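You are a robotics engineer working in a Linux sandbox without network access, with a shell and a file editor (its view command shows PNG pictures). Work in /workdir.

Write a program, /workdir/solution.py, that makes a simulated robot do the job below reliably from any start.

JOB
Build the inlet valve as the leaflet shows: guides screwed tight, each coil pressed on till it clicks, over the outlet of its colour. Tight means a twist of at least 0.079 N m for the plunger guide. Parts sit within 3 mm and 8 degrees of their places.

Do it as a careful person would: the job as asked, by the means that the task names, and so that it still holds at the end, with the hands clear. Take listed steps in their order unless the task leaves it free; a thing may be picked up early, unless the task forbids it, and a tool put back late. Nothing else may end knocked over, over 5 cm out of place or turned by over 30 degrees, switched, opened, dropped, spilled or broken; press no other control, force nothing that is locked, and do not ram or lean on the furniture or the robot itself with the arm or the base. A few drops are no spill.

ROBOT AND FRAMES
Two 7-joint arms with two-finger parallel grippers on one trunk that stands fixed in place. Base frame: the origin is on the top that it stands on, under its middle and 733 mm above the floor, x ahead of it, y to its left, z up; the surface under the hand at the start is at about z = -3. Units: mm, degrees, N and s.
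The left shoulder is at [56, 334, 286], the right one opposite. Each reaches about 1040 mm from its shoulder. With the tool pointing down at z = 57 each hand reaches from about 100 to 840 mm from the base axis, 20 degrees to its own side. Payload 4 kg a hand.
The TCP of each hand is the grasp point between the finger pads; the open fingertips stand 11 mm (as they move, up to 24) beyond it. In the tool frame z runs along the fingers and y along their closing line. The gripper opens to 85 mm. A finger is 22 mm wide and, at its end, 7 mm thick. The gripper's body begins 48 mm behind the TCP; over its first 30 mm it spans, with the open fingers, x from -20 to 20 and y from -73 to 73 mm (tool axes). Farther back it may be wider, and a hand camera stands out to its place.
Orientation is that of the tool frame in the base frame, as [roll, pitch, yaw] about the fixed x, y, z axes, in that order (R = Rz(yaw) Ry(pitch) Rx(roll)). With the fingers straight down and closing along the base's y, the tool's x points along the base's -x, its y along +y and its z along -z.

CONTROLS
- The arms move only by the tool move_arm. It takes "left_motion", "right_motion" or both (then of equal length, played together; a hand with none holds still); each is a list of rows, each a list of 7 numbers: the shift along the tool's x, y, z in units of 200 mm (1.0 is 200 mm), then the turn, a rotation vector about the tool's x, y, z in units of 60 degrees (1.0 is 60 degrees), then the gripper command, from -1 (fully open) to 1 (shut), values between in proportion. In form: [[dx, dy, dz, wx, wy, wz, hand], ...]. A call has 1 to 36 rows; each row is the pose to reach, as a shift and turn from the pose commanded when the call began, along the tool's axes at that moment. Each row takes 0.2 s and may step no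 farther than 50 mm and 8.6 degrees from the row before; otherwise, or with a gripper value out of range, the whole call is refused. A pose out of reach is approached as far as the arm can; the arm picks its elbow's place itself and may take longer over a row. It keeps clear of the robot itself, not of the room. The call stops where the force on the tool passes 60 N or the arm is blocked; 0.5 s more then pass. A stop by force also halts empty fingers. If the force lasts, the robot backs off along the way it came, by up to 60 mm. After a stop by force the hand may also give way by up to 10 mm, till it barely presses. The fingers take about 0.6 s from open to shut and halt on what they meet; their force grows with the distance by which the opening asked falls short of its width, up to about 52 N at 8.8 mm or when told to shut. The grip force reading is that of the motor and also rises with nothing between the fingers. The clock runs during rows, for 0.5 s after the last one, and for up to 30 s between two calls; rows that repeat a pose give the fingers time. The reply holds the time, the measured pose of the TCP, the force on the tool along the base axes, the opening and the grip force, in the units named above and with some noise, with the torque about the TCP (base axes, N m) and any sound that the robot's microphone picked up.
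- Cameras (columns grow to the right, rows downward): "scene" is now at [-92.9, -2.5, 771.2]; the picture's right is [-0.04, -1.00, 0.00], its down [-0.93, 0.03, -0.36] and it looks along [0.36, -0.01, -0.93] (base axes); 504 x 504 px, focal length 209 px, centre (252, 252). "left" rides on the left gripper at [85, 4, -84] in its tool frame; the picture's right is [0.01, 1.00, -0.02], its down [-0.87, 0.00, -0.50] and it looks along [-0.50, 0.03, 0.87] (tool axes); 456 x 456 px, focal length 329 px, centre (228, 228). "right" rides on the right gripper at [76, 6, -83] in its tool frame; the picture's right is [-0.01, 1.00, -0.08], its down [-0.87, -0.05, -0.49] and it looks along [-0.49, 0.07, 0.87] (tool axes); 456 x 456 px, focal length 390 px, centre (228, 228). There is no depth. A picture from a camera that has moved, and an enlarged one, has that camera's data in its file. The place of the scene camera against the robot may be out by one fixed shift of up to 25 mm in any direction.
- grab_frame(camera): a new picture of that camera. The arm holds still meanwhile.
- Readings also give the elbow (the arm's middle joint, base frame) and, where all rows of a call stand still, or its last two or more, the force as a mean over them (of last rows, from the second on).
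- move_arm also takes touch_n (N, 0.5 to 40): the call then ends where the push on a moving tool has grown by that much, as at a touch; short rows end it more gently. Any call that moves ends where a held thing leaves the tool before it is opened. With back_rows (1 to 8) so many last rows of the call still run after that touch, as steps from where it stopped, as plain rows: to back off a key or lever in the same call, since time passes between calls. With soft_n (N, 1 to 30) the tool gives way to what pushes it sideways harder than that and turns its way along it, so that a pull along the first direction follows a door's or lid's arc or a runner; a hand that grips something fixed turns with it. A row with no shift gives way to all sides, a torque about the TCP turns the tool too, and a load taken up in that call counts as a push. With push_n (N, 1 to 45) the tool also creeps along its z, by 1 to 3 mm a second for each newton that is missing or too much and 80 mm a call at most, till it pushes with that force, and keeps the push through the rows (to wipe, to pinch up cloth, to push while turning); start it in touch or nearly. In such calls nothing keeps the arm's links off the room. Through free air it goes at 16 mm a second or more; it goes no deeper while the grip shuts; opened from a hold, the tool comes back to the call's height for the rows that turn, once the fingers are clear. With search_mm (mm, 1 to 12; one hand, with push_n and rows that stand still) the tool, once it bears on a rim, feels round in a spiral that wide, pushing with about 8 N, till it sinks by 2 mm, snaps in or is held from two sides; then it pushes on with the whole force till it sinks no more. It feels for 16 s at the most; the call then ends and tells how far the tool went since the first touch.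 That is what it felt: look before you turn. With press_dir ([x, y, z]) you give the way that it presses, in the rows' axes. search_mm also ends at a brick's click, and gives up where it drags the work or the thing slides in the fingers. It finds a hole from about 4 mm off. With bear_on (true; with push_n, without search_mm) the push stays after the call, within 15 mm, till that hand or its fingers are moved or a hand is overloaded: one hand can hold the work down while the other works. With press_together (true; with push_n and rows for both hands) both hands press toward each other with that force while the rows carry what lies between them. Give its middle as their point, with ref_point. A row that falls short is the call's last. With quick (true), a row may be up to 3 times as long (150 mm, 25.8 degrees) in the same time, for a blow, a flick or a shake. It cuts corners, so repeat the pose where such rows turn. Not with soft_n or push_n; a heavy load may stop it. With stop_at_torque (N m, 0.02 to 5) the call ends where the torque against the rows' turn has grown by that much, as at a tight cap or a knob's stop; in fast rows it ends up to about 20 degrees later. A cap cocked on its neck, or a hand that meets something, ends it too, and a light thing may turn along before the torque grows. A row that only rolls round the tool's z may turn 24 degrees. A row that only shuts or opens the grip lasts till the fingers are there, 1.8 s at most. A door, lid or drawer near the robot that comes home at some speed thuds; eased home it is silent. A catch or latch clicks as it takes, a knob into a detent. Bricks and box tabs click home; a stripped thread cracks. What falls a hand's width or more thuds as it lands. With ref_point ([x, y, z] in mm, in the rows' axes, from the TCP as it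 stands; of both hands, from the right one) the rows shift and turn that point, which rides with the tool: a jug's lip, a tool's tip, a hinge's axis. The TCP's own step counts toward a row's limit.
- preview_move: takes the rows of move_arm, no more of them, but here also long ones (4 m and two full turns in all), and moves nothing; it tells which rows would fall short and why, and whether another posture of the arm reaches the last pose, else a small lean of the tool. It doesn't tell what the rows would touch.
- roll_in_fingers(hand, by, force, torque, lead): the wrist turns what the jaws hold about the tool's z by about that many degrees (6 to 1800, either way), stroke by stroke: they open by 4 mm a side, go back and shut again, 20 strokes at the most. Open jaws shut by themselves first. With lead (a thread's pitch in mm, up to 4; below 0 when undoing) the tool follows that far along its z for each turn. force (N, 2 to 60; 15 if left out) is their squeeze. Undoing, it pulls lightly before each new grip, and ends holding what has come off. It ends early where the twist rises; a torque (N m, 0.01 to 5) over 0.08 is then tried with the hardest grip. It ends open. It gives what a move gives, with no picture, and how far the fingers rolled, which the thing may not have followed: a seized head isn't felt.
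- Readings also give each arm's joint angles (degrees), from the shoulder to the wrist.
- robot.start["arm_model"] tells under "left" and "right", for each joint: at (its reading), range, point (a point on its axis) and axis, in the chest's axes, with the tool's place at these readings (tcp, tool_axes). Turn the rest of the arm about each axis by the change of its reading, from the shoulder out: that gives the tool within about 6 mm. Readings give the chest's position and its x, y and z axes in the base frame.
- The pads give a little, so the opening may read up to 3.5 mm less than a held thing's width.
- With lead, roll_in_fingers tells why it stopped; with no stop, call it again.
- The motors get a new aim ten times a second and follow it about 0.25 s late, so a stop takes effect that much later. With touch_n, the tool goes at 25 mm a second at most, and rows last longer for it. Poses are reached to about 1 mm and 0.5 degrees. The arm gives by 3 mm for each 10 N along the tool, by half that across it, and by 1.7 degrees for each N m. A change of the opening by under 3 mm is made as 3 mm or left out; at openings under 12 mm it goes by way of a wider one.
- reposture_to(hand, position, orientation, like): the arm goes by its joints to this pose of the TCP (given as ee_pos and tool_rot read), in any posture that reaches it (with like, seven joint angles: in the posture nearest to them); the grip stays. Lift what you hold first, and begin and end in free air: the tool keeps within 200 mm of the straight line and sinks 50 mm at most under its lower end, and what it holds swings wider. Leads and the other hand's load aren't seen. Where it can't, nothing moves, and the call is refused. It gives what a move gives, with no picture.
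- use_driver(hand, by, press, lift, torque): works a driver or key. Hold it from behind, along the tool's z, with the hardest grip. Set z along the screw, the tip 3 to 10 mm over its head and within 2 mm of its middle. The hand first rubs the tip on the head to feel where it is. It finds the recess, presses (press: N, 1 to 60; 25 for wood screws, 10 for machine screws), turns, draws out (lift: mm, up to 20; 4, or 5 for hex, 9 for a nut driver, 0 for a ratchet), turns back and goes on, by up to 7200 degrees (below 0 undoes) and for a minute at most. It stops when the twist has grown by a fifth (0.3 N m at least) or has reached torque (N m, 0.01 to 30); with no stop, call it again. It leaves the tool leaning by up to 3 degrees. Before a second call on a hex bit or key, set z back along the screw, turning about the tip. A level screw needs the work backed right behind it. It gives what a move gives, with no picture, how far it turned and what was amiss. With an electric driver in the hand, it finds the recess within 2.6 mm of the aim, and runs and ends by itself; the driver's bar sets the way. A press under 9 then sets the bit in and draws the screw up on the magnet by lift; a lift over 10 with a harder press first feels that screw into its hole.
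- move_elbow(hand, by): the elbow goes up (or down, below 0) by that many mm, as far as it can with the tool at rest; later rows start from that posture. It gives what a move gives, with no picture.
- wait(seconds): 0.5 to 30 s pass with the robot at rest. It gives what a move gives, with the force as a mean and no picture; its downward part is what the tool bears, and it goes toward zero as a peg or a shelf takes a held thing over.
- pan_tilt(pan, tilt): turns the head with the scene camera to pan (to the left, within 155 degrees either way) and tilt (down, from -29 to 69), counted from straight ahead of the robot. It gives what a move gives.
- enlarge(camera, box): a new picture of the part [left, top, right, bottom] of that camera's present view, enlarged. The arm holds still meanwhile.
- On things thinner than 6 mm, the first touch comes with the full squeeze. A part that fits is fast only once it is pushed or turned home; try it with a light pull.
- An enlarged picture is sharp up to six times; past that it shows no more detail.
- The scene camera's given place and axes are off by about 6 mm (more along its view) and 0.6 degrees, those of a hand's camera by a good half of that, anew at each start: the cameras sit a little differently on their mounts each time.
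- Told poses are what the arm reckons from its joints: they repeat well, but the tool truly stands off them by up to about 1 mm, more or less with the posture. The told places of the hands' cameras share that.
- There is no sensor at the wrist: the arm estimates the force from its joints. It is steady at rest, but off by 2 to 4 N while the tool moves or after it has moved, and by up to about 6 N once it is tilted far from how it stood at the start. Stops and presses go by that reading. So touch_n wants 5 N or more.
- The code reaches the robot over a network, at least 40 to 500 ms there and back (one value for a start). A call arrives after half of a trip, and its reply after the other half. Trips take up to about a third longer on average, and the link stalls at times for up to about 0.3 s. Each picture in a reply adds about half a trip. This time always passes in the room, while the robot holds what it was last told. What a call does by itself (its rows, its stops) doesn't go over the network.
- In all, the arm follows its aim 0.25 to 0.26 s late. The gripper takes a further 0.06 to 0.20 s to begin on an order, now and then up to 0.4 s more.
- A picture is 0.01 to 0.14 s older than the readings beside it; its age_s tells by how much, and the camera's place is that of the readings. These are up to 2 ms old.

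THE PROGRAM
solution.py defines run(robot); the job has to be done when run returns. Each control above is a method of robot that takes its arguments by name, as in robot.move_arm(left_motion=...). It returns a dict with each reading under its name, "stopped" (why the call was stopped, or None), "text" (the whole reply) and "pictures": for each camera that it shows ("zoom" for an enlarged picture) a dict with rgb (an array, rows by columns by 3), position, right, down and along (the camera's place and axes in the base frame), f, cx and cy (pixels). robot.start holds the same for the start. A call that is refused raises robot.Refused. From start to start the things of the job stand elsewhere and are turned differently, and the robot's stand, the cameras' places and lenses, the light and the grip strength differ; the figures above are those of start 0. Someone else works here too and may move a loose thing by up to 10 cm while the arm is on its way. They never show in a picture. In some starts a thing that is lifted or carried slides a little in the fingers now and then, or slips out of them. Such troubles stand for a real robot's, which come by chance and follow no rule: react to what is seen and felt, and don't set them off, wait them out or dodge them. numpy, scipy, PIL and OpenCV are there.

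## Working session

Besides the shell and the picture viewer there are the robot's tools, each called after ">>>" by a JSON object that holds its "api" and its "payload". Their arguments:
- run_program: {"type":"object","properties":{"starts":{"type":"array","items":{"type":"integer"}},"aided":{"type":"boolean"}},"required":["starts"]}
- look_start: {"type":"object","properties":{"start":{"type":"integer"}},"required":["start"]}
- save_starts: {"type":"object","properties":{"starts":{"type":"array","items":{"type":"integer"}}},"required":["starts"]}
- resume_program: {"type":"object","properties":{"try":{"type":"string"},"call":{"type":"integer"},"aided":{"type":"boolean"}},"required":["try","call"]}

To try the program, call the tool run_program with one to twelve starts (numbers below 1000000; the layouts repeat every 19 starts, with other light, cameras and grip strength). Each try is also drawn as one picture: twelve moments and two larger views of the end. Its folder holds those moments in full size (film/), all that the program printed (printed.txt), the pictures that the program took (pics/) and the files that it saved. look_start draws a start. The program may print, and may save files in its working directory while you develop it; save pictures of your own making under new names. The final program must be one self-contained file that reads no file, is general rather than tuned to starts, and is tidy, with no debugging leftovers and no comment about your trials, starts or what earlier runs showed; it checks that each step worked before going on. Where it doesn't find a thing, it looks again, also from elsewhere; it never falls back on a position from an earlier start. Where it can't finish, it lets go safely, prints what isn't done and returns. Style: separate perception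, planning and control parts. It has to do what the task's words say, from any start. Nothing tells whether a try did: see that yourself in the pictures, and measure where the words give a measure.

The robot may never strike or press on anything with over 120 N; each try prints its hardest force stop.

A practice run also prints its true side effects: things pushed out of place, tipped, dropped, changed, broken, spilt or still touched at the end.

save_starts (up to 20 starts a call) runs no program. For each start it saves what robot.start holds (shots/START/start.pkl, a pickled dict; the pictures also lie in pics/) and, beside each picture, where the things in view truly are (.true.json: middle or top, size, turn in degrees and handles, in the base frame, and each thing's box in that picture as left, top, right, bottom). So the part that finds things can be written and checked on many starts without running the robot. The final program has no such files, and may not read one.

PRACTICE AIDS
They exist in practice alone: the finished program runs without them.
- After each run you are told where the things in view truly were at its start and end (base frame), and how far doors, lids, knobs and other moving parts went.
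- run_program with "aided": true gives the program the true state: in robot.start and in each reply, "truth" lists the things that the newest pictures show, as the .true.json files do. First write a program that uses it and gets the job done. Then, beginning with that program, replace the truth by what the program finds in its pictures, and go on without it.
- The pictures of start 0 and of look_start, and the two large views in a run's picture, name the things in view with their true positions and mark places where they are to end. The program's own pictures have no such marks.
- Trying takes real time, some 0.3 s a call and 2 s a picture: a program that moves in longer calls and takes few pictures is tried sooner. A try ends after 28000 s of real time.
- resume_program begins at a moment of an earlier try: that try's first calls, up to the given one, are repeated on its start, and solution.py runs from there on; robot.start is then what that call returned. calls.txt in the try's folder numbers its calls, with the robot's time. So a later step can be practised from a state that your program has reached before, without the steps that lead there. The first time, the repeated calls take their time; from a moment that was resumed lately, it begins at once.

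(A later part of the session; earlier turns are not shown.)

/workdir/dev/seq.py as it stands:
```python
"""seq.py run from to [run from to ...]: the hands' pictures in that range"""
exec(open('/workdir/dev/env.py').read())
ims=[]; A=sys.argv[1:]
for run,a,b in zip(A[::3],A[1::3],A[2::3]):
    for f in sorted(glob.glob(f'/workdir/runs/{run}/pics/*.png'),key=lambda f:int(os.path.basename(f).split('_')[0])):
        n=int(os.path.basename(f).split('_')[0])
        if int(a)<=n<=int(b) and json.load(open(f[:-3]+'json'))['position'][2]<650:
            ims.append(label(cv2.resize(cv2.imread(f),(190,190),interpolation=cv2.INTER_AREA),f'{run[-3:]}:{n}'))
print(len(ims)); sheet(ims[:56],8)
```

```bash
cd /workdir && cat src/c2_find.py; cat dev/env.py; cat dev/t_mem.py
```

```text
WORK_LOW, WORK_HIGH = np.array([-260.0, -640.0]), np.array([800.0, 640.0])
HUES = {"red": (-40, 14), "orange": (14, 45), "green": (85, 180), "blue": (180, 265)}
COARSE = dict(reaches=(6.0, 3.0, 1.5, 1.0, 0.7), spacing=2.0)
FINE = dict(reaches=(1.0, 0.7, 0.5, 0.4), spacing=0.5)
CLOSE_UP = 5.0                              # pixels a mm at which edges are fitted
CLEAR, LIKELY, FAINT = 0.58, 0.42, 0.33     # shares of a part's edges that show where it is


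@dataclass(eq=False)
class Part:
    """A loose part as it was last seen, with a score near 1 where that was sure."""
    kind: Kind
    colour: str
    pose: Pose
    score: float

    @property
    def tilt(self):
        return angle_between(self.pose.axis, Z)

    @property
    def middle(self):
        return self.kind.middle(self.pose)

    def covers(self, other):
        return self.kind.model.distance(self.pose.to_local((*other.middle[:2], self.middle[2]))) < 2.5


def best_of(scored, count=1):
    """The pairs (thing, score) with the highest scores."""
    return sorted(scored, key=lambda item: -item[1])[:count]


def find_fixture(view, model, around, reach, yaws, lean=ORIGIN):
    """Searches the table around a pose for a large thing: by its low edges first, then by all of them."""
    table = around.p[2]
    coarse, fine = (view.levelled(table, scale, WORK_LOW, WORK_HIGH) for scale in (0.3, 0.6))
    for other, at in view.cover:
        coarse.edge_field[coarse.silhouette(other, at, 4)] = 0.0
    guesses = []
    for yaw in yaws:
        pose = around.nudged((0, 0, 0), yaw * Z) @ lean
        template = coarse.edge_template(model, pose, 3.0, below=table + 60.0)
        guesses += [(pose.shifted(shift), score)
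                    for shift, score in coarse.matches(coarse.edge_field, template, pose.p, reach, 4)]
    guesses = [(pose.shifted(shift), score) for pose, _ in best_of(guesses, 60)
               for shift, score in fine.matches(fine.edge_field, fine.edge_template(model, pose, 3.0), pose.p, 20.0)]
    fits = [(*fit_pose(view, model, pose, (20, 20, 0), (0, 0, 10), **COARSE), score)
            for pose, score in best_of(guesses, 5)]
    return best_of((pose, (share + score) / 2) for pose, share, score in fits)[0]


def find_near(view, model, pose, reach):
    """The pose in which a fixture appears to a camera whose place is only roughly known."""
    flat = view.levelled(pose.p[2], 0.6, pose.p[:2] - 220.0, pose.p[:2] + 220.0)
    flat.edge_field[~flat.shown] = 0.0
    guesses = [(at.shifted(shift), score) for at in (pose.shifted(rise * Z) for rise in (-12.0, 0.0, 12.0))
               for shift, score in flat.matches(flat.edge_field, flat.edge_template(model, at, 2.0), at.p, reach)]
    fits = [fit_pose(view, model, at, (10, 10, 10), (0.5, 0.5, 3), reaches=(4, 2.5, 1.5, 1, 0.6, 0.4), spacing=1.5)
            for at, _ in guesses]
    return best_of(fits + [(pose, 0.0)])[0]


def hand_eye(sightings, valve, level):
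    """The error of a hand camera's told place and the valve's true pose, from views of it in several postures.

    Each sighting is a view and the valve's pose as it appears there; `level` is the table's height.
    """
    spots = [view.outline(VALVE, seen, 10.0)[0] for view, seen in sightings]

    def misses(x):
        error, pose = ORIGIN.nudged(x[:3], x[3:6]), valve.nudged(x[6:9], x[9] * Z)
        out = [x[:6] / (3.0, 3.0, 5.0, 0.3, 0.3, 0.3), [20.0 * (pose.p[2] - level)]]
        for (view, seen), points in zip(sightings, spots):
            measured = view.camera.to_local(seen.to_world(points))
            expected = (view.told @ error).to_local(pose.to_world(points))
            out.append((expected[:, :2] * measured[:, 2:] / expected[:, 2:] - measured[:, :2]).ravel())
        return np.concatenate(out)

    x = least_squares(misses, np.zeros(10)).x
    return ORIGIN.nudged(x[:3], x[3:6]), valve.nudged(x[6:9], x[9] * Z)


def hues_of(pixels):
    hue, saturation, _ = cv2.cvtColor(np.float32(pixels)[None], cv2.COLOR_RGB2HSV)[0].T
    return (hue + 60.0) % 360.0 - 60.0, saturation


def colour_of(pixels):
    """The name of the colour that most of these RGB pixels have."""
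    hue, saturation = hues_of(pixels)
    strong = saturation > np.where((hue > 85) & (hue < 265), 0.35, 0.55)
    shares = {name: np.mean(strong & (hue > low) & (hue <= high)) for name, (low, high) in HUES.items()}
    name = max(shares, key=shares.get)
    return name if shares[name] > 0.3 else "plain"


def outlet_colours(views, valve):
    """The colour of each seat's outlet collar."""
    patch = Box(COLLAR - (2.0, 3.0, 0.1), COLLAR + (2.0, 3.0, 0.1)).surface(1.0)
    seen = []
    for seat in SEATS:
        points = valve.to_world(seat + patch)
        rgb = np.vstack([view.rgb[tuple(np.int32(view.project(points[view.clear(points)])).T[::-1])]
                         for view in views]).mean(axis=0)
        seen.append(dict(zip(("red", "green", "blue"), rgb / rgb.sum())))
    return max(permutations(COIL.colours), key=lambda order: sum(s[colour] for s, colour in zip(seen, order)))


def middle_of(ground):
    """The pixels of a mask that lie nearest to the picture's middle."""
    rows, cols = (np.arange(count, dtype=np.float32) - count / 2 for count in ground.shape)
    off_centre = np.hypot(rows[:, None], cols)
    return ground & (off_centre <= np.percentile(off_centre[ground], 30))


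def deviations(tones, plain, blur):
    """How far each pixel's tones are from those of the plain pixels around it, in units of their scatter."""
    def smoothed(channel):
        small = cv2.resize(channel, None, fx=0.125, fy=0.125, interpolation=cv2.INTER_AREA)
        return cv2.resize(cv2.GaussianBlur(small, (0, 0), 0.125 * blur), plain.shape[::-1])

    excess, weight = tones.copy(), smoothed(np.float32(plain)) + 1e-4
    for channel in np.moveaxis(excess, 2, 0):
        channel -= smoothed(channel * plain) / weight
    scatter = np.cov(excess.reshape(-1, 3)[np.flatnonzero(plain)[::5]].T) + np.diag([0.12, 0.012, 0.015]) ** 2
    return norm(cv2.transform(excess, np.linalg.cholesky(np.linalg.inv(scatter)).T, excess))


def standing_out(flat, ground, scale):
    """Which pixels of a level surface differ clearly from the surface's own colour around them."""
    mix = np.array([[1 / 3, 1 / 3, 1 / 3], [1.0, -1.0, 0.0], [0.0, 1.0, -1.0]])
    tones = cv2.transform(np.log(cv2.GaussianBlur(flat.rgb, (0, 0), 0.7 * scale) + 4.0), mix)
    tones -= np.median(tones[middle_of(ground)], axis=0)
    deviation = 3.0 * norm(tones / np.float32([0.6, 0.15, 0.15]))
    for _ in range(2):
        plain = ground & (deviation < 3.0)
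        if plain.sum() >= 50:
            deviation = deviations(tones, plain, 20.0 * scale)
    return ground & (deviation > 6.0)


class PartFinder:
    """Finds the loose parts that a view shows within a rectangle of the table."""
    PATCH, LARGEST = 60.0, 140.0

    def __init__(self, view, scene, low, high, scale):
        self.view, self.scene, self.scale = view, scene, scale
        self.flat = flat = view.levelled(scene.table, scale, low, high)
        self.free = flat.shown.copy()
        for model, pose in view.cover:
            self.free &= ~flat.silhouette(model, pose, 2.0 * scale)
        self.raised = {BOARD_TOP: flat.silhouette(BOARD, scene.valve), RACK_TOP: flat.silhouette(RACK_FACE, scene.rack)}
        self.odd, self.known = np.zeros_like(self.free), np.zeros_like(self.free)
        for ground in (*self.raised.values(), ~self.raised[BOARD_TOP] & ~flat.silhouette(RACK, scene.rack)):
            inner = self.free & (cv2.erode(np.uint8(ground), disc(1.5 * scale)) > 0)
            if inner.sum() > 600 * scale ** 2:
                self.odd |= standing_out(flat, inner, scale)
                self.known |= inner
        _, labels, stats, _ = self._blobs(self.odd)
        vast = (stats[:, 2:4].max(axis=1) > self.LARGEST * scale)[labels] & (labels > 0)
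        self.known &= cv2.dilate(np.uint8(vast), disc(2 * scale)) == 0
        self.odd &= self.known

    def _blobs(self, mask):
        cleaned = cv2.morphologyEx(np.uint8(mask), cv2.MORPH_OPEN, disc(1.2 * self.scale))
        return cv2.connectedComponentsWithStats(cleaned)

    def shows(self, points, room, bare=False):
        """Which points are in plain sight, or even on bare ground, with so many mm around them."""
        pixels = self.flat.project(points)
        inside = self.flat.holds(pixels)
        cols, rows = np.int32(pixels[inside]).T
        ground = self.known & ~self.odd if bare else self.free
        depth = cv2.distanceTransform(np.pad(np.uint8(ground), 1), cv2.DIST_L2, 3)
        inside[inside] = depth[rows + 1, cols + 1] > room * self.scale
        return inside

    def parts(self):
        """All that may be a part, each with a score near 1 where it is sure."""
        found, left = self._racked_plungers(), self.odd.copy()
        for part in found:
            left &= ~self.flat.silhouette(part.kind.model, part.pose, 3.0 * self.scale)
        for _ in range(30):
            count, labels, stats, _ = self._blobs(left)
            areas = stats[1:, cv2.CC_STAT_AREA] / self.scale ** 2
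            if count < 2 or areas.max() < 20.0:
                break
            taken = blob = labels == areas.argmax() + 1
            for part, score in best_of(self._guesses(blob, left)):
                covered = self.flat.silhouette(part.kind.model, part.pose, 3.0 * self.scale)
                if score > 0.35 and (covered & blob).any():
                    found.append(part)
                    taken = covered
            left &= ~taken
        return found

    def _guesses(self, blob, left):
        """Resting parts that may account for a blob, or for a piece of it."""
        depth = cv2.distanceTransform(np.uint8(blob), cv2.DIST_L2, 3)
        core = np.argwhere(depth >= 0.6 * depth.max())
        seed = core[norm(core - core.mean(axis=0)).argmin()][::-1]
        half = int(self.PATCH * self.scale)
        patch = self.flat.cropped(seed - half, 2 * half)
        evidence = np.float32(left) - np.float32(self.known & ~self.odd)
        image = np.dstack([patch.edge_field, cv2.getRectSubPix(evidence, patch.size, tuple(seed - 0.5))])
        around = cv2.circle(np.zeros(blob.shape, np.uint8), seed, half // 4, 1, -1) > 0
        colour, area = colour_of(self.flat.rgb[blob & around]), blob.sum() / self.scale ** 2
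        for kind, rise in product(KINDS, [0.0, *(rise for rise, ground in self.raised.items() if ground[blob].any())]):
            if colour not in kind.colours or area < 0.2 * kind.body.radius * kind.length:
                continue
            level = self.scene.table + rise
            aim = self.flat.on_plane(seed, level + min(kind.length / 2, kind.body.radius))
            for tilt, spin in kind.rests:
                in_hole = kind is PLUNGER and rise == RACK_TOP and tilt == 0
                for yaw in range(0, 360, 15) if tilt % 180 or kind.terminals else (0,):
                    pose = kind.resting(*aim[:2], level - in_hole * (RACK_TOP - RACK_FLOOR), yaw, tilt, spin)
                    for shift, score in patch.matches(image, self._template(patch, kind.model, pose), aim, 18.0):
                        score -= 0.05 * (tilt > 135)
                        if self.scene.rise_at(aim + shift) == rise:
                            yield Part(kind, colour, pose.shifted(shift), score), score

    def _template(self, patch, model, pose):
        inside = patch.silhouette(model, pose)
        grown = [cv2.dilate(np.uint8(inside), disc(mm * self.scale)) > 0 for mm in (1.5, 4.5)]
        rim = grown[1] & ~grown[0]
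        region = inside / max(inside.sum(), 1) * 0.4 - rim / max(rim.sum(), 1) * 0.3
        return np.dstack([0.5 * patch.edge_template(model, pose, 1.5), np.float32(region)])

    def _racked_plungers(self):
        """What may be plungers that stand in the rack or on its ends, found by their edges alone."""
        if sum(step.kind is PLUNGER for step in self.scene.fitted) == len(SEATS):
            return []
        rack, view = self.scene.rack, self.view.around(self.scene.rack.p, 520)
        view.cover = self.view.cover + [(RACK, rack)]
        guesses = []
        for y in range(-64, 65, 16):
            pose = Pose(rack.to_world((0.0, y, RACK_FLOOR)))
            if view.clear(pose.to_world([(0, 0, 10), (0, 0, 26)])).all():
                template = view.edge_template(PLUNGER.model, pose, 0.8)
                guesses += [(pose.shifted(shift), score)
                            for shift, score in view.matches(view.edge_field, template, pose.p, 10.0)]
        found = []
        for pose, _ in best_of(guesses, len(guesses)):
            pose, share = fit_pose(view, PLUNGER.model, pose, (2, 2, 0.3), (1, 1, 0))
            if share > 0.25 and all(norm(pose.p - part.pose.p) > 10.0 for part in found):
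                found.append(Part(PLUNGER, "plain", pose, 0.4 + share))
        return found


def slid(view, model, guesses, reach, up, count):
    """The best of some guesses at a model's pose, each slid across `up` to where it matches a view."""
    scored = []
    for pose in guesses:
        middle = pose.to_world(model.middle)
        template = view.edge_template(model, pose, 2.5 / view.pixels_per_mm(middle))
        matches = view.matches(view.edge_field, template, middle, reach, 2, up)
        scored += [(pose.shifted(by), score) for by, score in matches]
    return [pose for pose, _ in best_of(scored, count)]


def best_fit(view, kind, guesses, reach, shift, rotation, frame, up=Z):
    """Slides guesses at a part's pose to where they match a view, and fits the best of them."""
    fits = [fit_pose(view, kind.model, pose, shift, rotation, frame, **FINE)
            for pose in slid(view, kind.model, guesses, reach, up, 12)]
    return best_of(fits + [(guesses[0], 0.0)])[0]


def tipped(kind, pose, frame, turns):
    """A part's pose after each of some turns about its middle, given along the frame's axes."""
    pivot = Pose(kind.middle(pose), frame)
    return [pivot.nudged(ORIGIN.p, rotvec) @ pivot.inverse() @ pose for rotvec in turns]


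def squashed(pose, squash):
    """A pose that also flattens its part along the vector `squash`, by that vector's length as a share."""
    return Pose(pose.p, pose.R - np.outer(squash, unit(squash) @ pose.R))


def unsquashed(pose):
    left, _, right = np.linalg.svd(pose.R)
    return Pose(pose.p, left @ right)


def triangulate(views, points):
    """The point nearest to the views' lines of sight through these points.

    Lines that are nearly parallel tell nothing of the distance, which is then left as that of the first point.
    """
    rays = [unit(point - view.camera.p) for view, point in zip(views, points)]
    across = [np.eye(3) - np.outer(ray, ray) for ray in rays]
    misses = sum(matrix @ (point - points[0]) for matrix, point in zip(across, points))
    return points[0] + np.linalg.lstsq(sum(across), misses, rcond=0.045)[0]


def refine_by_two(first, second, kind, pose, squash=ORIGIN.p):
    """A part's pose in the first view, with its distance and its lean toward that camera taken from the second."""
    sight, up = (unit(view.camera.p - kind.middle(pose)) for view in (first, second))
    guesses = [squashed(turned.shifted(mm * sight), squash) for mm in range(-14, 15, 2)
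               for turned in tipped(kind, pose, first.camera.R, np.outer((0, 8, -8, 16, -16), X))]
    other, share = best_fit(second, kind, guesses, 1.5, (2.0, 2.0, 0.0), (3.0, 3.0, 3.0), swing(Z, up), up)
    other = unsquashed(other)
    foot, top = (triangulate((first, second), [fit.advanced(height).p for fit in (pose, other)])
                 for height in (0.0, kind.length))
    mean = pose.toward(other, 0.5)
    return Pose((foot + top) / 2, swing(mean.axis, top - foot) @ mean.R).advanced(-kind.length / 2), share


def oriented(views, kind, pose):
    """A part's pose, spun about its axis or turned over so that its terminals and its bore show best."""
    def support(view, pose):
        points, pixels, normals = view.outline(kind.model, pose, 0.7)
        telling = (kind.body.distance(points) > 0.3) | (norm(points[:, :2]) < 0.7 * kind.body.radius)
        reach = 0.5 * view.pixels_per_mm(pose.p)
        return np.sum(view.nearest_edges(pixels[telling], normals[telling], reach)[1] - 0.4) if telling.any() else 0.0

    if not kind.terminals:
        return pose
    poses = [way @ Pose(ORIGIN.p, turn(Z, spin))
             for way in tipped(kind, pose, pose.R, (ORIGIN.p, 180.0 * X)) for spin in range(0, 360, 3)]
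    scores = [sum(support(view, pose) for view in views) for pose in poses]
    return poses[np.argmax(scores)] if max(scores) > scores[0] + 8.0 else pose


def refine_resting(view, kind, pose, reach):
    """The exact pose of a part that rests on a known level, and the share of its edges that show there."""
    frame, rotation = pose.R, (0.5, 0.5, 10.0 * bool(kind.terminals))
    if abs(pose.axis[2]) < 0.95:
        frame, rotation = turn(Z, Pose(ORIGIN.p, frame[:, ::-1]).yaw), (0.0, 0.3, 10.0)
    yaws = np.outer(np.unique(rotation[2] * np.linspace(-1.2, 1.2, 9)), Z)
    pose, share = best_fit(view, kind, tipped(kind, pose, frame, yaws), reach, (2.0, 2.0, 0.0), rotation, frame)
    if (spun := oriented([view], kind, pose)) is not pose:
        return fit_pose(view, kind.model, spun, (2.0, 2.0, 0.0), rotation, frame, **FINE)
    return pose, share


def refine_freely(first, second, kind, pose):
    """The same from two views, for a part that may be turned any way and lie higher than expected."""
    def doubt(fit):
        return 0.04 + 0.1 * min(angle_between(fit.axis, pose.axis) / 45.0, 1.0)

    plain, up = replace(kind, terminals=()), unit(first.camera.p - kind.middle(pose))
    guesses = tipped(kind, pose, ORIGIN.R, [to_rotvec(swing(pose.axis, axis)) for axis in sphere(400)])
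    fits = [fit_pose(first, plain.model, guess, (3, 3, 6), (8, 8, 8), swing(Z, up), (2.0, 1.2, 0.7, 0.5, 0.4), 0.5)
            for guess in slid(first.shrunk(first.size[0] // 3), plain.model, guesses, 12.0, up, 30)]
    unlike = [fit_pose(first, plain.model, pose, (2, 2, 0), (3, 3, 3), **FINE)]
    for fit in best_of(fits, len(fits)):
        if all(angle_between(fit[0].axis, other.axis) > 10.0 for other, _ in unlike[1:]):
            unlike.append(fit)
    both = [(*refine_by_two(first, second, plain, fit), share) for fit, share in unlike[:4]]
    best, share = best_of((fit, min(shares) - doubt(fit)) for fit, *shares in both)[0]
    if kind is PLUNGER and best.axis[2] < 0.0:
        best, = tipped(kind, best, best.R, [180.0 * X])
    return oriented((first, second), kind, best), share


def refine_held(view, kind, pose, tool, squash):
    """The exact pose of a part between the fingers, and the share of its edges that show there.

    A soft part is flattened by `squash`. One view cannot tell how far away the part is, so that is left as it was.
    """
    kind, spin = SHADED_PLUNGER if kind is PLUNGER else kind, 1.0 + 3.0 * bool(kind.terminals)
    pose = squashed(pose, squash)
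    fit = best_fit(view, kind, [pose], 1.5, (0.6, 0.4, 0.0), (0.2, 0.7, spin), tool.R, -tool.axis)
    if fit[1] < CLEAR and (spun := oriented([view], kind, fit[0])) is not fit[0]:
        spun = fit_pose(view, kind.model, spun, (0.6, 0.4, 0.0), (0.2, 0.7, spin), tool.R, **FINE)
        fit = spun if spun[1] > LIKELY else fit
    if fit[1] < CLEAR:
        frame = swing(tool.axis, kind.middle(pose) - view.camera.p) @ tool.R
        guesses = [turned.shifted(mm * frame[:, 0]) for mm in range(-10, 11, 2)
                   for turned in tipped(kind, pose, frame, np.outer(range(-30, 31, 5), Y))]
        moved = best_fit(view, kind, guesses, 1.0, (1.0, 0.4, 0.0), (0.2, 3.0, spin), frame, -frame[:, 2])
        fit = moved if moved[1] > fit[1] + 0.12 else fit
    return unsquashed(fit[0]), fit[1]


class Scene:
    """What is known of the table and of the things on it."""
    SURE = 0.62

    def __init__(self, valve, leaflet):
        self.valve, self.leaflet, self.rack = valve, leaflet, None
        self.fitted, self.loose, self.doubtful, self.mistaken = {}, [], [], []
        self.last_fall = valve.p
        self.bare, self.unseen = np.empty((0, 3)), np.empty((0, 3))
        self.manifold, self.assembly = MANIFOLD, VALVE

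    @property
    def table(self):
        return self.valve.p[2]

    def rise_at(self, point):
        """How far the ground under a point lies above the table."""
        for rise, model, at in ((BOARD_TOP, BOARD, self.valve), (RACK_TOP, RACK, self.rack)):
            if model.distance(at.to_local(point) * (1, 1, 0) + 6.0 * Z) < 0.0:
                return rise
        return 0.0

    def note_fitted(self, step, height):
        """Notes the height at which a step's part sits in the valve, or None where it does not."""
        self.fitted.pop(step, None)
        if height is not None:
            self.fitted[step] = [shape.moved(step.place + height * Z) for shape in step.kind.model.shapes]
        self.manifold = Model(*MANIFOLD.shapes, *(shape for shapes in self.fitted.values() for shape in shapes))
        self.assembly = Model(*BOARD.shapes, *self.manifold.shapes)

    def tall_things(self):
        return [(self.manifold, self.valve), (LEAFLET_BULK, self.leaflet), (MAST, ORIGIN)]

    def fixtures(self):
        wall = (WALL, self.leaflet @ LEAFLET_LEAN.inverse())
        return self.tall_things() + [(BOARD, self.valve), wall] + ([(RACK, self.rack)] if self.rack else [])

    def parts(self, but=None):
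        return [(part.kind.model, part.pose) for part in self.loose if part is not but]

    def things(self):
        return self.fixtures() + self.parts()

    def take_in(self, finder):
        """Replaces what was believed to lie in the finder's sight by what it sees there."""
        def out_of_sight(part):
            return not finder.shows(part.middle[None], part.kind.model.radius)[0]

        found = finder.parts()
        for part, other in product(found, self.mistaken):
            part.score -= 0.3 * (part.colour == other.colour and norm(part.middle - other.middle) < 10.0)
        sure = [part for part in found if part.score >= self.SURE]
        known = sure + [old for old in filter(out_of_sight, self.loose)
                        if all(norm(old.middle - new.middle) > 12.0 for new in sure if new.kind is old.kind)]
        self.loose = [part for part in known
                      if not any(other.score > part.score and other.covers(part) for other in known)]
        self.doubtful = [*filter(out_of_sight, self.doubtful),
                         *(part for part in found if 0.35 < part.score < self.SURE)]
        self.unseen = self.unseen[~finder.shows(self.unseen, 10.0)]

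    def leads(self, step):
        """Yields where a step's part may yet be, the likeliest first: a spot, and what was half seen there or None."""
        def far_fetched(part):
            return norm(part.middle - self.last_fall) - 800.0 * (part.score - 0.35) - 150.0 * (part.kind is step.kind)

        leads = [(far_fetched(part), part.middle, part) for part in self.doubtful if part.colour == step.colour]
        leads += [(norm(spot - self.last_fall) + 100.0, spot, None) for spot in self.unseen]
        for _, spot, part in sorted(leads, key=lambda lead: lead[0]):
            if part or (norm(self.unseen - spot) < 1.0).any():
                yield spot, part

    def suppose(self, like, spot):
        """The part near a spot that has the kind and colour of `like`, or None. What is only half seen will do."""
        near = [(part, part.score - norm(part.middle - spot) / 80.0) for part in self.wanted(like) + self.doubtful
                if part.colour == like.colour and norm(part.middle - spot) < 25.0]
        part = best_of(near)[0][0] if near else None
        if part in self.doubtful:
            self.doubtful.remove(part)
            pose = part.pose.shifted(part.middle - like.kind.middle(part.pose))
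            rise = part.kind.lowest(part.pose) - like.kind.lowest(pose)
            self.loose.append(part := replace(part, kind=like.kind, pose=pose.shifted(rise * Z)))
        return part

    def dismiss(self, part):
        """Forgets what was taken for a part, and is wary of seeing the same again."""
        self.forget(part)
        self.mistaken.append(part)

    def forget(self, part):
        self.loose = [other for other in self.loose if other is not part]

    def wanted(self, like):
        return [part for part in self.loose if part.kind is like.kind and part.colour == like.colour]
import os
for _f in ('a_head','b_shapes','b2_kit','c_core','c2_find','d_kin','d2_plan','e_ctrl','f_job'):
    _p=f'/workdir/src/{_f}.py'
    if os.path.exists(_p): exec(compile(open(_p).read(),_p,'exec'))
import pickle,time,glob,sys,json
np.set_printoptions(suppress=True,precision=2,linewidth=200)
def draw(view,items,k=1,gamma=0.8,sp=3):
    im=cv2.resize((255*(np.clip(view.rgb,0,255)/255)**gamma).astype(np.uint8),None,fx=k,fy=k,interpolation=cv2.INTER_CUBIC if k>1 else cv2.INTER_AREA)[...,::-1].copy()
    for m,pose in items:
        _,px,_=view.outline(m,pose,max(0.8,sp/k/view.pixels_per_mm(pose.p)))
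        for u,v in (px+.5)*k-.5:
            if abs(u)<5000 and abs(v)<5000: cv2.circle(im,(int(round(u*8)),int(round(v*8))),5,(0,255,0),-1,cv2.LINE_AA,3)
    return im
def sheet(ims,cols,out='/workdir/dev/m.png'):
    h=max(i.shape[0] for i in ims); w=max(i.shape[1] for i in ims)
    ims=[cv2.copyMakeBorder(i,0,h-i.shape[0],0,w-i.shape[1],0) for i in ims]
    while len(ims)%cols: ims.append(ims[0]*0)
    cv2.imwrite(out,np.vstack([np.hstack(ims[i:i+cols]) for i in range(0,len(ims),cols)]))
def label(im,t,at=(4,16)): cv2.putText(im,str(t),at,0,.55,(0,255,255),1); return im
def mosaic(n):
    m=pickle.load(open(f'/workdir/data/m{n}.pkl','rb')); v=View.of(m); v.m=m
    v.table=float(np.mean([t['foot_top_z'][0] for t in m['truth'] if 'coil' in t['name']])); return v
def fake_start(m): return {'arm_model':m['arm_model'],'chest position':[-0.1,-0.1,285.9],'chest axes':np.eye(3).tolist()}
def robot_cover(m):
    out=[(MAST,ORIGIN)]
    for s,y in zip(SIDES,(1,-1)):
        K=Kinematics(fake_start(m),s); sws=np.array([0,15,-15,30,-30,45,-45]*2); n=len(sws)
        q,ok=K.solve(np.tile([80,y*660,380.],(n,1)),np.tile(turn(Z,-90*y)@DOWN,(n,1,1)),sws)
        out.append((K.bulk(q[ok][0]),ORIGIN))
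    return out
def tmid(t):
    c=np.array(t['centre'],float)
    if 'coil' in t['name']: c[:2]-=3*turn(Z,t['yaw']+90)[:2,0]
    return c
def tkind(t): return ([k for k in KINDS if t["name"].endswith(k.name)]+[None])[0]
def named(n):
    if isinstance(n,tuple): return hand_model(n[1],n[2])
    for k in KINDS:
        if k.name==n: return k.model
    return globals().get(n) or (MANIFOLD if n=='manifold' else None)
def load(f):
    d=pickle.load(open(f if f.endswith('pkl') else f+'.pkl','rb')); vs=[]
    for v in d['views']:
        rgb=v['rgb'] if np.ndim(v['rgb'])==3 else cv2.imdecode(v['rgb'],1)
        w=View(rgb,Pose(*v['cam']),v['f'],v['centre'],[(named(n),Pose(p,R)) for n,p,R in v['cover'] if named(n)]); w.told=Pose(*v['told']); vs.append(w)
    d['views']=vs
    if 'items' in d: d['items']=[(named(n),Pose(p,R)) for n,p,R in d['items']]
    for k in ('guess','tool'):
        if k in d: d[k]=Pose(*d[k])
    return d
import resource
def hw(tag):
    print('%-22s now %d peak %d MB  cpu %.1f'%(tag,rss(),int(h)//1024,time.process_time()),flush=True)
    except Exception as e: pass
exec(open('/workdir/dev/env.py').read())
hw('import')
run=sys.argv[1]
fs=sorted(glob.glob(run+'/pics/*_zoom.json'))
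k=[int(f.split('/')[-1][:3]) for f in fs]; n=1
while n<len(k) and k[n]==k[0]+n: n+=1
T=[dict(json.load(open(f)),rgb=cv2.imread(f[:-4]+'png')[...,::-1]) for f in fs[:n]]
cols=len({t['cx'] for t in T})
pic=dict(T[0],rgb=np.vstack([np.hstack([t['rgb'] for t in T[i:i+cols]]) for i in range(0,n,cols)])); del T
print(pic['rgb'].shape); hw('tiles')
view=View.of(pic); hw('view')
m=pickle.load(open(sorted(glob.glob('/workdir/data/m*.pkl'))[0],'rb')); st=fake_start(m); del m
robot=[]
for s in SIDES:
    K=Kinematics(st,s); q=K.hanging(105*np.sign(K.base[1]),290,400); robot+=[(K.bulk(q),ORIGIN),(hand_model(85),K.tool(q))]
view.cover=robot+[(MAST,ORIGIN)]
valve,_=find_fixture(view,VALVE,Pose.flat(300,0,-4,0),500.,range(0,360,4)); hw('valve')
valve,share=fit_pose(view,VALVE,valve,(20,20,30),(1,1,5),**COARSE)
rise=(-4-valve.p[2])*Z; view.camera,valve=view.camera.shifted(rise),Pose.flat(*(valve.p+rise),valve.yaw); view.cover.append((VALVE,valve))
leaflet,_=find_fixture(view,LEAFLET,valve.nudged((220,0,0),(0,0,0)),220.,range(-20,21,2),LEAFLET_LEAN); hw('leaflet')
S=Scene(valve,leaflet); view.cover.append((LEAFLET_BULK,leaflet))
S.rack,_=find_fixture(view,RACK,valve,450.,range(0,180,4)); hw('rack')
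view.cover=robot+S.tall_things()
F=PartFinder(view,S,WORK_LOW,WORK_HIGH,1.2); hw('finder')
P=F.parts(); hw('parts')
print(valve.p,leaflet.p,S.rack.p,F.odd.sum(),F.known.sum())
print(' '.join('%s%s%s(%.1f,%.1f)%.3f'%(p.kind.name[0],p.colour[0] if p.kind is COIL else '','/%d'%p.tilt if p.tilt>5 else '',*p.middle[:2],p.score) for p in P))
```

```bash
cd /workdir && python3 dev/t_mem.py runs/052_start237 | tail -3; sed -n 60,330p runs/052_start237/calls.txt | cut -c1-60 | awk '{printf "%s | ", $0} END{print ""}' | cut -c1-6000
```

```text
parts                  now 223 peak 223 MB  cpu 16.6
[272.4   16.44  -4.  ] [481.62 -23.    -4.  ] [229.44 247.54  -4.  ] 17669 928941
p(246.0,188.1)0.708 p(230.4,199.0)0.722 cg(369.0,105.1)0.986 cb(308.4,-109.6)0.864 cr(215.8,-275.2)0.930 g/103(179.3,60.8)0.841 g/103(72.1,74.7)0.934 g/103(126.1,-97.2)0.955 s(197.2,-112.6)1.089 p/90(39.5,479.0)0.522 s/75(434.2,355.6)0.515 s/75(485.2,209.9)0.482 p(-37.7,50.7)0.569 d(195.8,359.4)1.109 p/90(794.0,-296.3)0.398 p(-27.7,55.7)0.569 p(43.7,551.2)0.452 p(-17.8,58.1)0.515 p(36.2,433.3)0.429 p(57.8,33.2)0.362 s/75(801.9,-322.4)0.519 p(-7.0,59.0)0.391 p/90(37.8,508.0)0.354 p(-36.9,44.9)0.372
60 137.6 s reposture_to | 61 142.2 s reposture_to | 62 146.8 s reposture_to | 63 147.2 s preview_move | 64 148.4 s move_arm | 65 148.8 s grab_frame | 66 149.8 s preview_move | 67 151.6 s move_arm | 68 152.1 s grab_frame | 69 153.1 s preview_move | 70 157.0 s move_arm | 71 157.5 s grab_frame | 72 171.1 s reposture_to | 73 171.7 s preview_move | 74 172.9 s move_arm | 75 173.4 s grab_frame | 76 175.7 s move_arm | 77 177.2 s move_arm | 78 182.4 s move_arm | 79 183.6 s move_arm | 80 185.5 s move_arm | 81 186.0 s preview_move | 82 187.2 s move_arm | 83 187.8 s grab_frame | 84 188.8 s preview_move | 85 192.9 s move_arm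 | 86 193.4 s grab_frame | 87 202.4 s reposture_to | 88 203.0 s preview_move | 89 204.1 s move_arm | 90 204.5 s grab_frame | 91 206.6 s move_arm | 92 218.8 s move_arm | 93 225.6 s reposture_to | 94 226.1 s preview_move | 95 227.4 s move_arm | 96 227.9 s grab_frame | 97 231.9 s enlarge | 98 233.1 s preview_move | 99 234.4 s move_arm | 100 236.2 s move_arm | 101 237.6 s move_arm | 102 238.1 s enlarge | 103 241.5 s move_arm | 104 243.5 s move_arm | 105 245.6 s move_arm | 106 247.2 s move_arm | 107 249.0 s move_arm | 108 249.8 s preview_move | 109 252.8 s move_arm | 110 254.2 s move_arm | 111 254.6 s enlarge | 112 255.4 s grab_frame | 113 257.8 s move_arm | 114 259.6 s move_arm | 115 263.0 s move_arm | 116 264.3 s move_arm | 117 266.1 s move_arm | 118 266.5 s enlarge | 119 268.4 s move_arm | 120 273.7 s reposture_to | 121 278.7 s reposture_to | 122 279.2 s grab_frame | 123 279.8 s enlarge | 124 280.5 s enlarge | 125 281.3 s enlarge | 126 281.9 s enlarge | 127 282.6 s enlarge | 128 283.2 s enlarge | 129 284.0 s enlarge | 130 284.8 s enlarge | 131 285.5 s enlarge | 132 286.2 s enlarge | 133 286.8 s enlarge | 134 287.5 s enlarge | 135 298.7 s reposture_to | 136 301.9 s reposture_to | 137 304.9 s reposture_to | 138 308.1 s reposture_to | 139 308.5 s preview_move | 140 309.6 s move_arm | 141 311.2 s move_arm | 142 311.7 s enlarge | 143 317.7 s preview_move | 144 319.1 s move_arm | 145 319.6 s grab_frame | 146 320.9 s enlarge | 147 322.3 s preview_move | 148 324.7 s move_arm | 149 325.2 s enlarge | 150 334.7 s move_arm | 151 337.7 s reposture_to | 152 340.7 s reposture_to | 153 343.6 s reposture_to | 154 346.6 s reposture_to | 155 350.8 s reposture_to | 156 355.0 s reposture_to | 157 355.5 s preview_move | 158 356.6 s move_arm | 159 357.1 s enlarge | 160 370.1 s reposture_to | 161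 370.5 s preview_move | 162 371.7 s move_arm | 163 372.1 s grab_frame | 164 376.3 s move_arm | 165 381.7 s reposture_to | 166 387.1 s reposture_to | 167 390.2 s reposture_to | 168 393.3 s reposture_to | 169 396.3 s reposture_to | 170 399.3 s reposture_to | 171 399.8 s preview_move | 172 400.9 s move_arm | 173 401.4 s enlarge | 174 405.5 s preview_move | 175 406.8 s move_arm | 176 407.3 s grab_frame | 177 408.2 s enlarge | 178 409.7 s preview_move | 179 412.0 s move_arm | 180 412.5 s enlarge | 181 421.9 s move_arm | 182 425.2 s reposture_to | 183 428.5 s reposture_to | 184 431.7 s reposture_to | 185 434.7 s reposture_to | 186 442.6 s reposture_to | 187 443.1 s preview_move | 188 445.0 s move_arm | 189 445.5 s enlarge | 190 453.4 s preview_move | 191 455.5 s move_arm | 192 456.0 s enlarge | 193 457.3 s preview_move | 194 460.3 s move_arm | 195 460.8 s grab_frame | 196 463.3 s preview_move | 197 467.0 s move_arm | 198 467.5 s grab_frame | 199 470.2 s move_arm | 200 474.9 s reposture_to | 201 480.3 s reposture_to | 202 480.7 s grab_frame | 203 481.4 s enlarge | 204 482.2 s enlarge | 205 482.8 s enlarge | 206 483.5 s enlarge | 207 484.2 s enlarge | 208 484.9 s enlarge | 209 485.6 s enlarge | 210 486.2 s enlarge | 211 486.9 s enlarge | 212 487.6 s enlarge | 213 488.3 s enlarge | 214 489.1 s enlarge | 215 502.9 s reposture_to | 216 507.9 s reposture_to | 217 508.5 s preview_move | 218 509.7 s move_arm | 219 510.2 s grab_frame | 220 513.5 s preview_move | 221 517.9 s move_arm | 222 518.3 s grab_frame | 223 524.1 s preview_move | 224 526.3 s move_arm | 225 526.7 s grab_frame | 226 530.0 s enlarge | 227 532.4 s preview_move | 228 535.4 s move_arm | 229 537.4 s move_arm | 230 539.5 s move_arm | 231 540.0 s enlarge | 232 543.6 s move_arm | 233 545.9 s move_arm | 234 548.2 s move_arm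 | 235 549.8 s move_arm | 236 551.8 s move_arm | 237 553.5 s move_arm | 238 556.5 s reposture_to | 239 560.1 s reposture_to | 240 560.6 s preview_move | 241 562.2 s move_arm | 242 563.8 s move_arm | 243 570.0 s move_arm | 244 571.6 s move_arm | 245 573.6 s move_arm | 246 574.5 s preview_move | 247 577.9 s move_arm | 248 579.7 s move_arm | 249 580.2 s grab_frame | 250 583.4 s enlarge | 251 584.5 s preview_move | 252 585.6 s move_arm | 253 587.7 s move_arm | 254 589.1 s move_arm | 255 589.6 s enlarge | 256 593.3 s move_arm | 257 595.1 s move_arm | 258 596.5 s move_arm | 259 598.0 s move_arm | 260 599.9 s move_arm | 261 600.6 s preview_move | 262 602.9 s move_arm | 263 604.5 s move_arm | 264 605.1 s enlarge | 265 607.3 s grab_frame | 266 609.7 s move_arm | 267 611.4 s move_arm | 268 614.9 s move_arm | 269 616.3 s move_arm | 270 618.0 s move_arm | 271 618.5 s enlarge | 272 620.6 s move_arm | 273 625.4 s reposture_to | 274 630.1 s reposture_to | 275 630.5 s grab_frame | 276 631.2 s enlarge | 277 631.9 s enlarge | 278 632.5 s enlarge | 279 633.2 s enlarge | 280 634.0 s enlarge | 281 634.7 s enlarge | 282 635.4 s enlarge | 283 636.1 s enlarge | 284 636.8 s enlarge | 285 637.5 s enlarge | 286 638.2 s enlarge | 287 638.9 s enlarge | 288 650.6 s reposture_to | 289 654.5 s reposture_to | 290 655.0 s preview_move | 291 656.2 s move_arm | 292 658.0 s move_arm | 293 658.5 s enlarge | 294 667.1 s preview_move | 295 668.7 s move_arm | 296 669.2 s grab_frame | 297 673.1 s enlarge | 298 674.2 s preview_move | 299 677.3 s move_arm | 300 677.8 s enlarge | 301 684.1 s preview_move | 302 686.7 s move_arm | 303 687.1 s enlarge | 304 693.8 s preview_move | 305 696.4 s move_arm | 306 696.9 s enlarge | 307 703.8 s preview_move | 308 705.2 s move_arm | 309 705.7 s grab_frame 
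```

```bash
cd /workdir && python3 dev/seq.py 052_start237 30 150
```

```text
20
```

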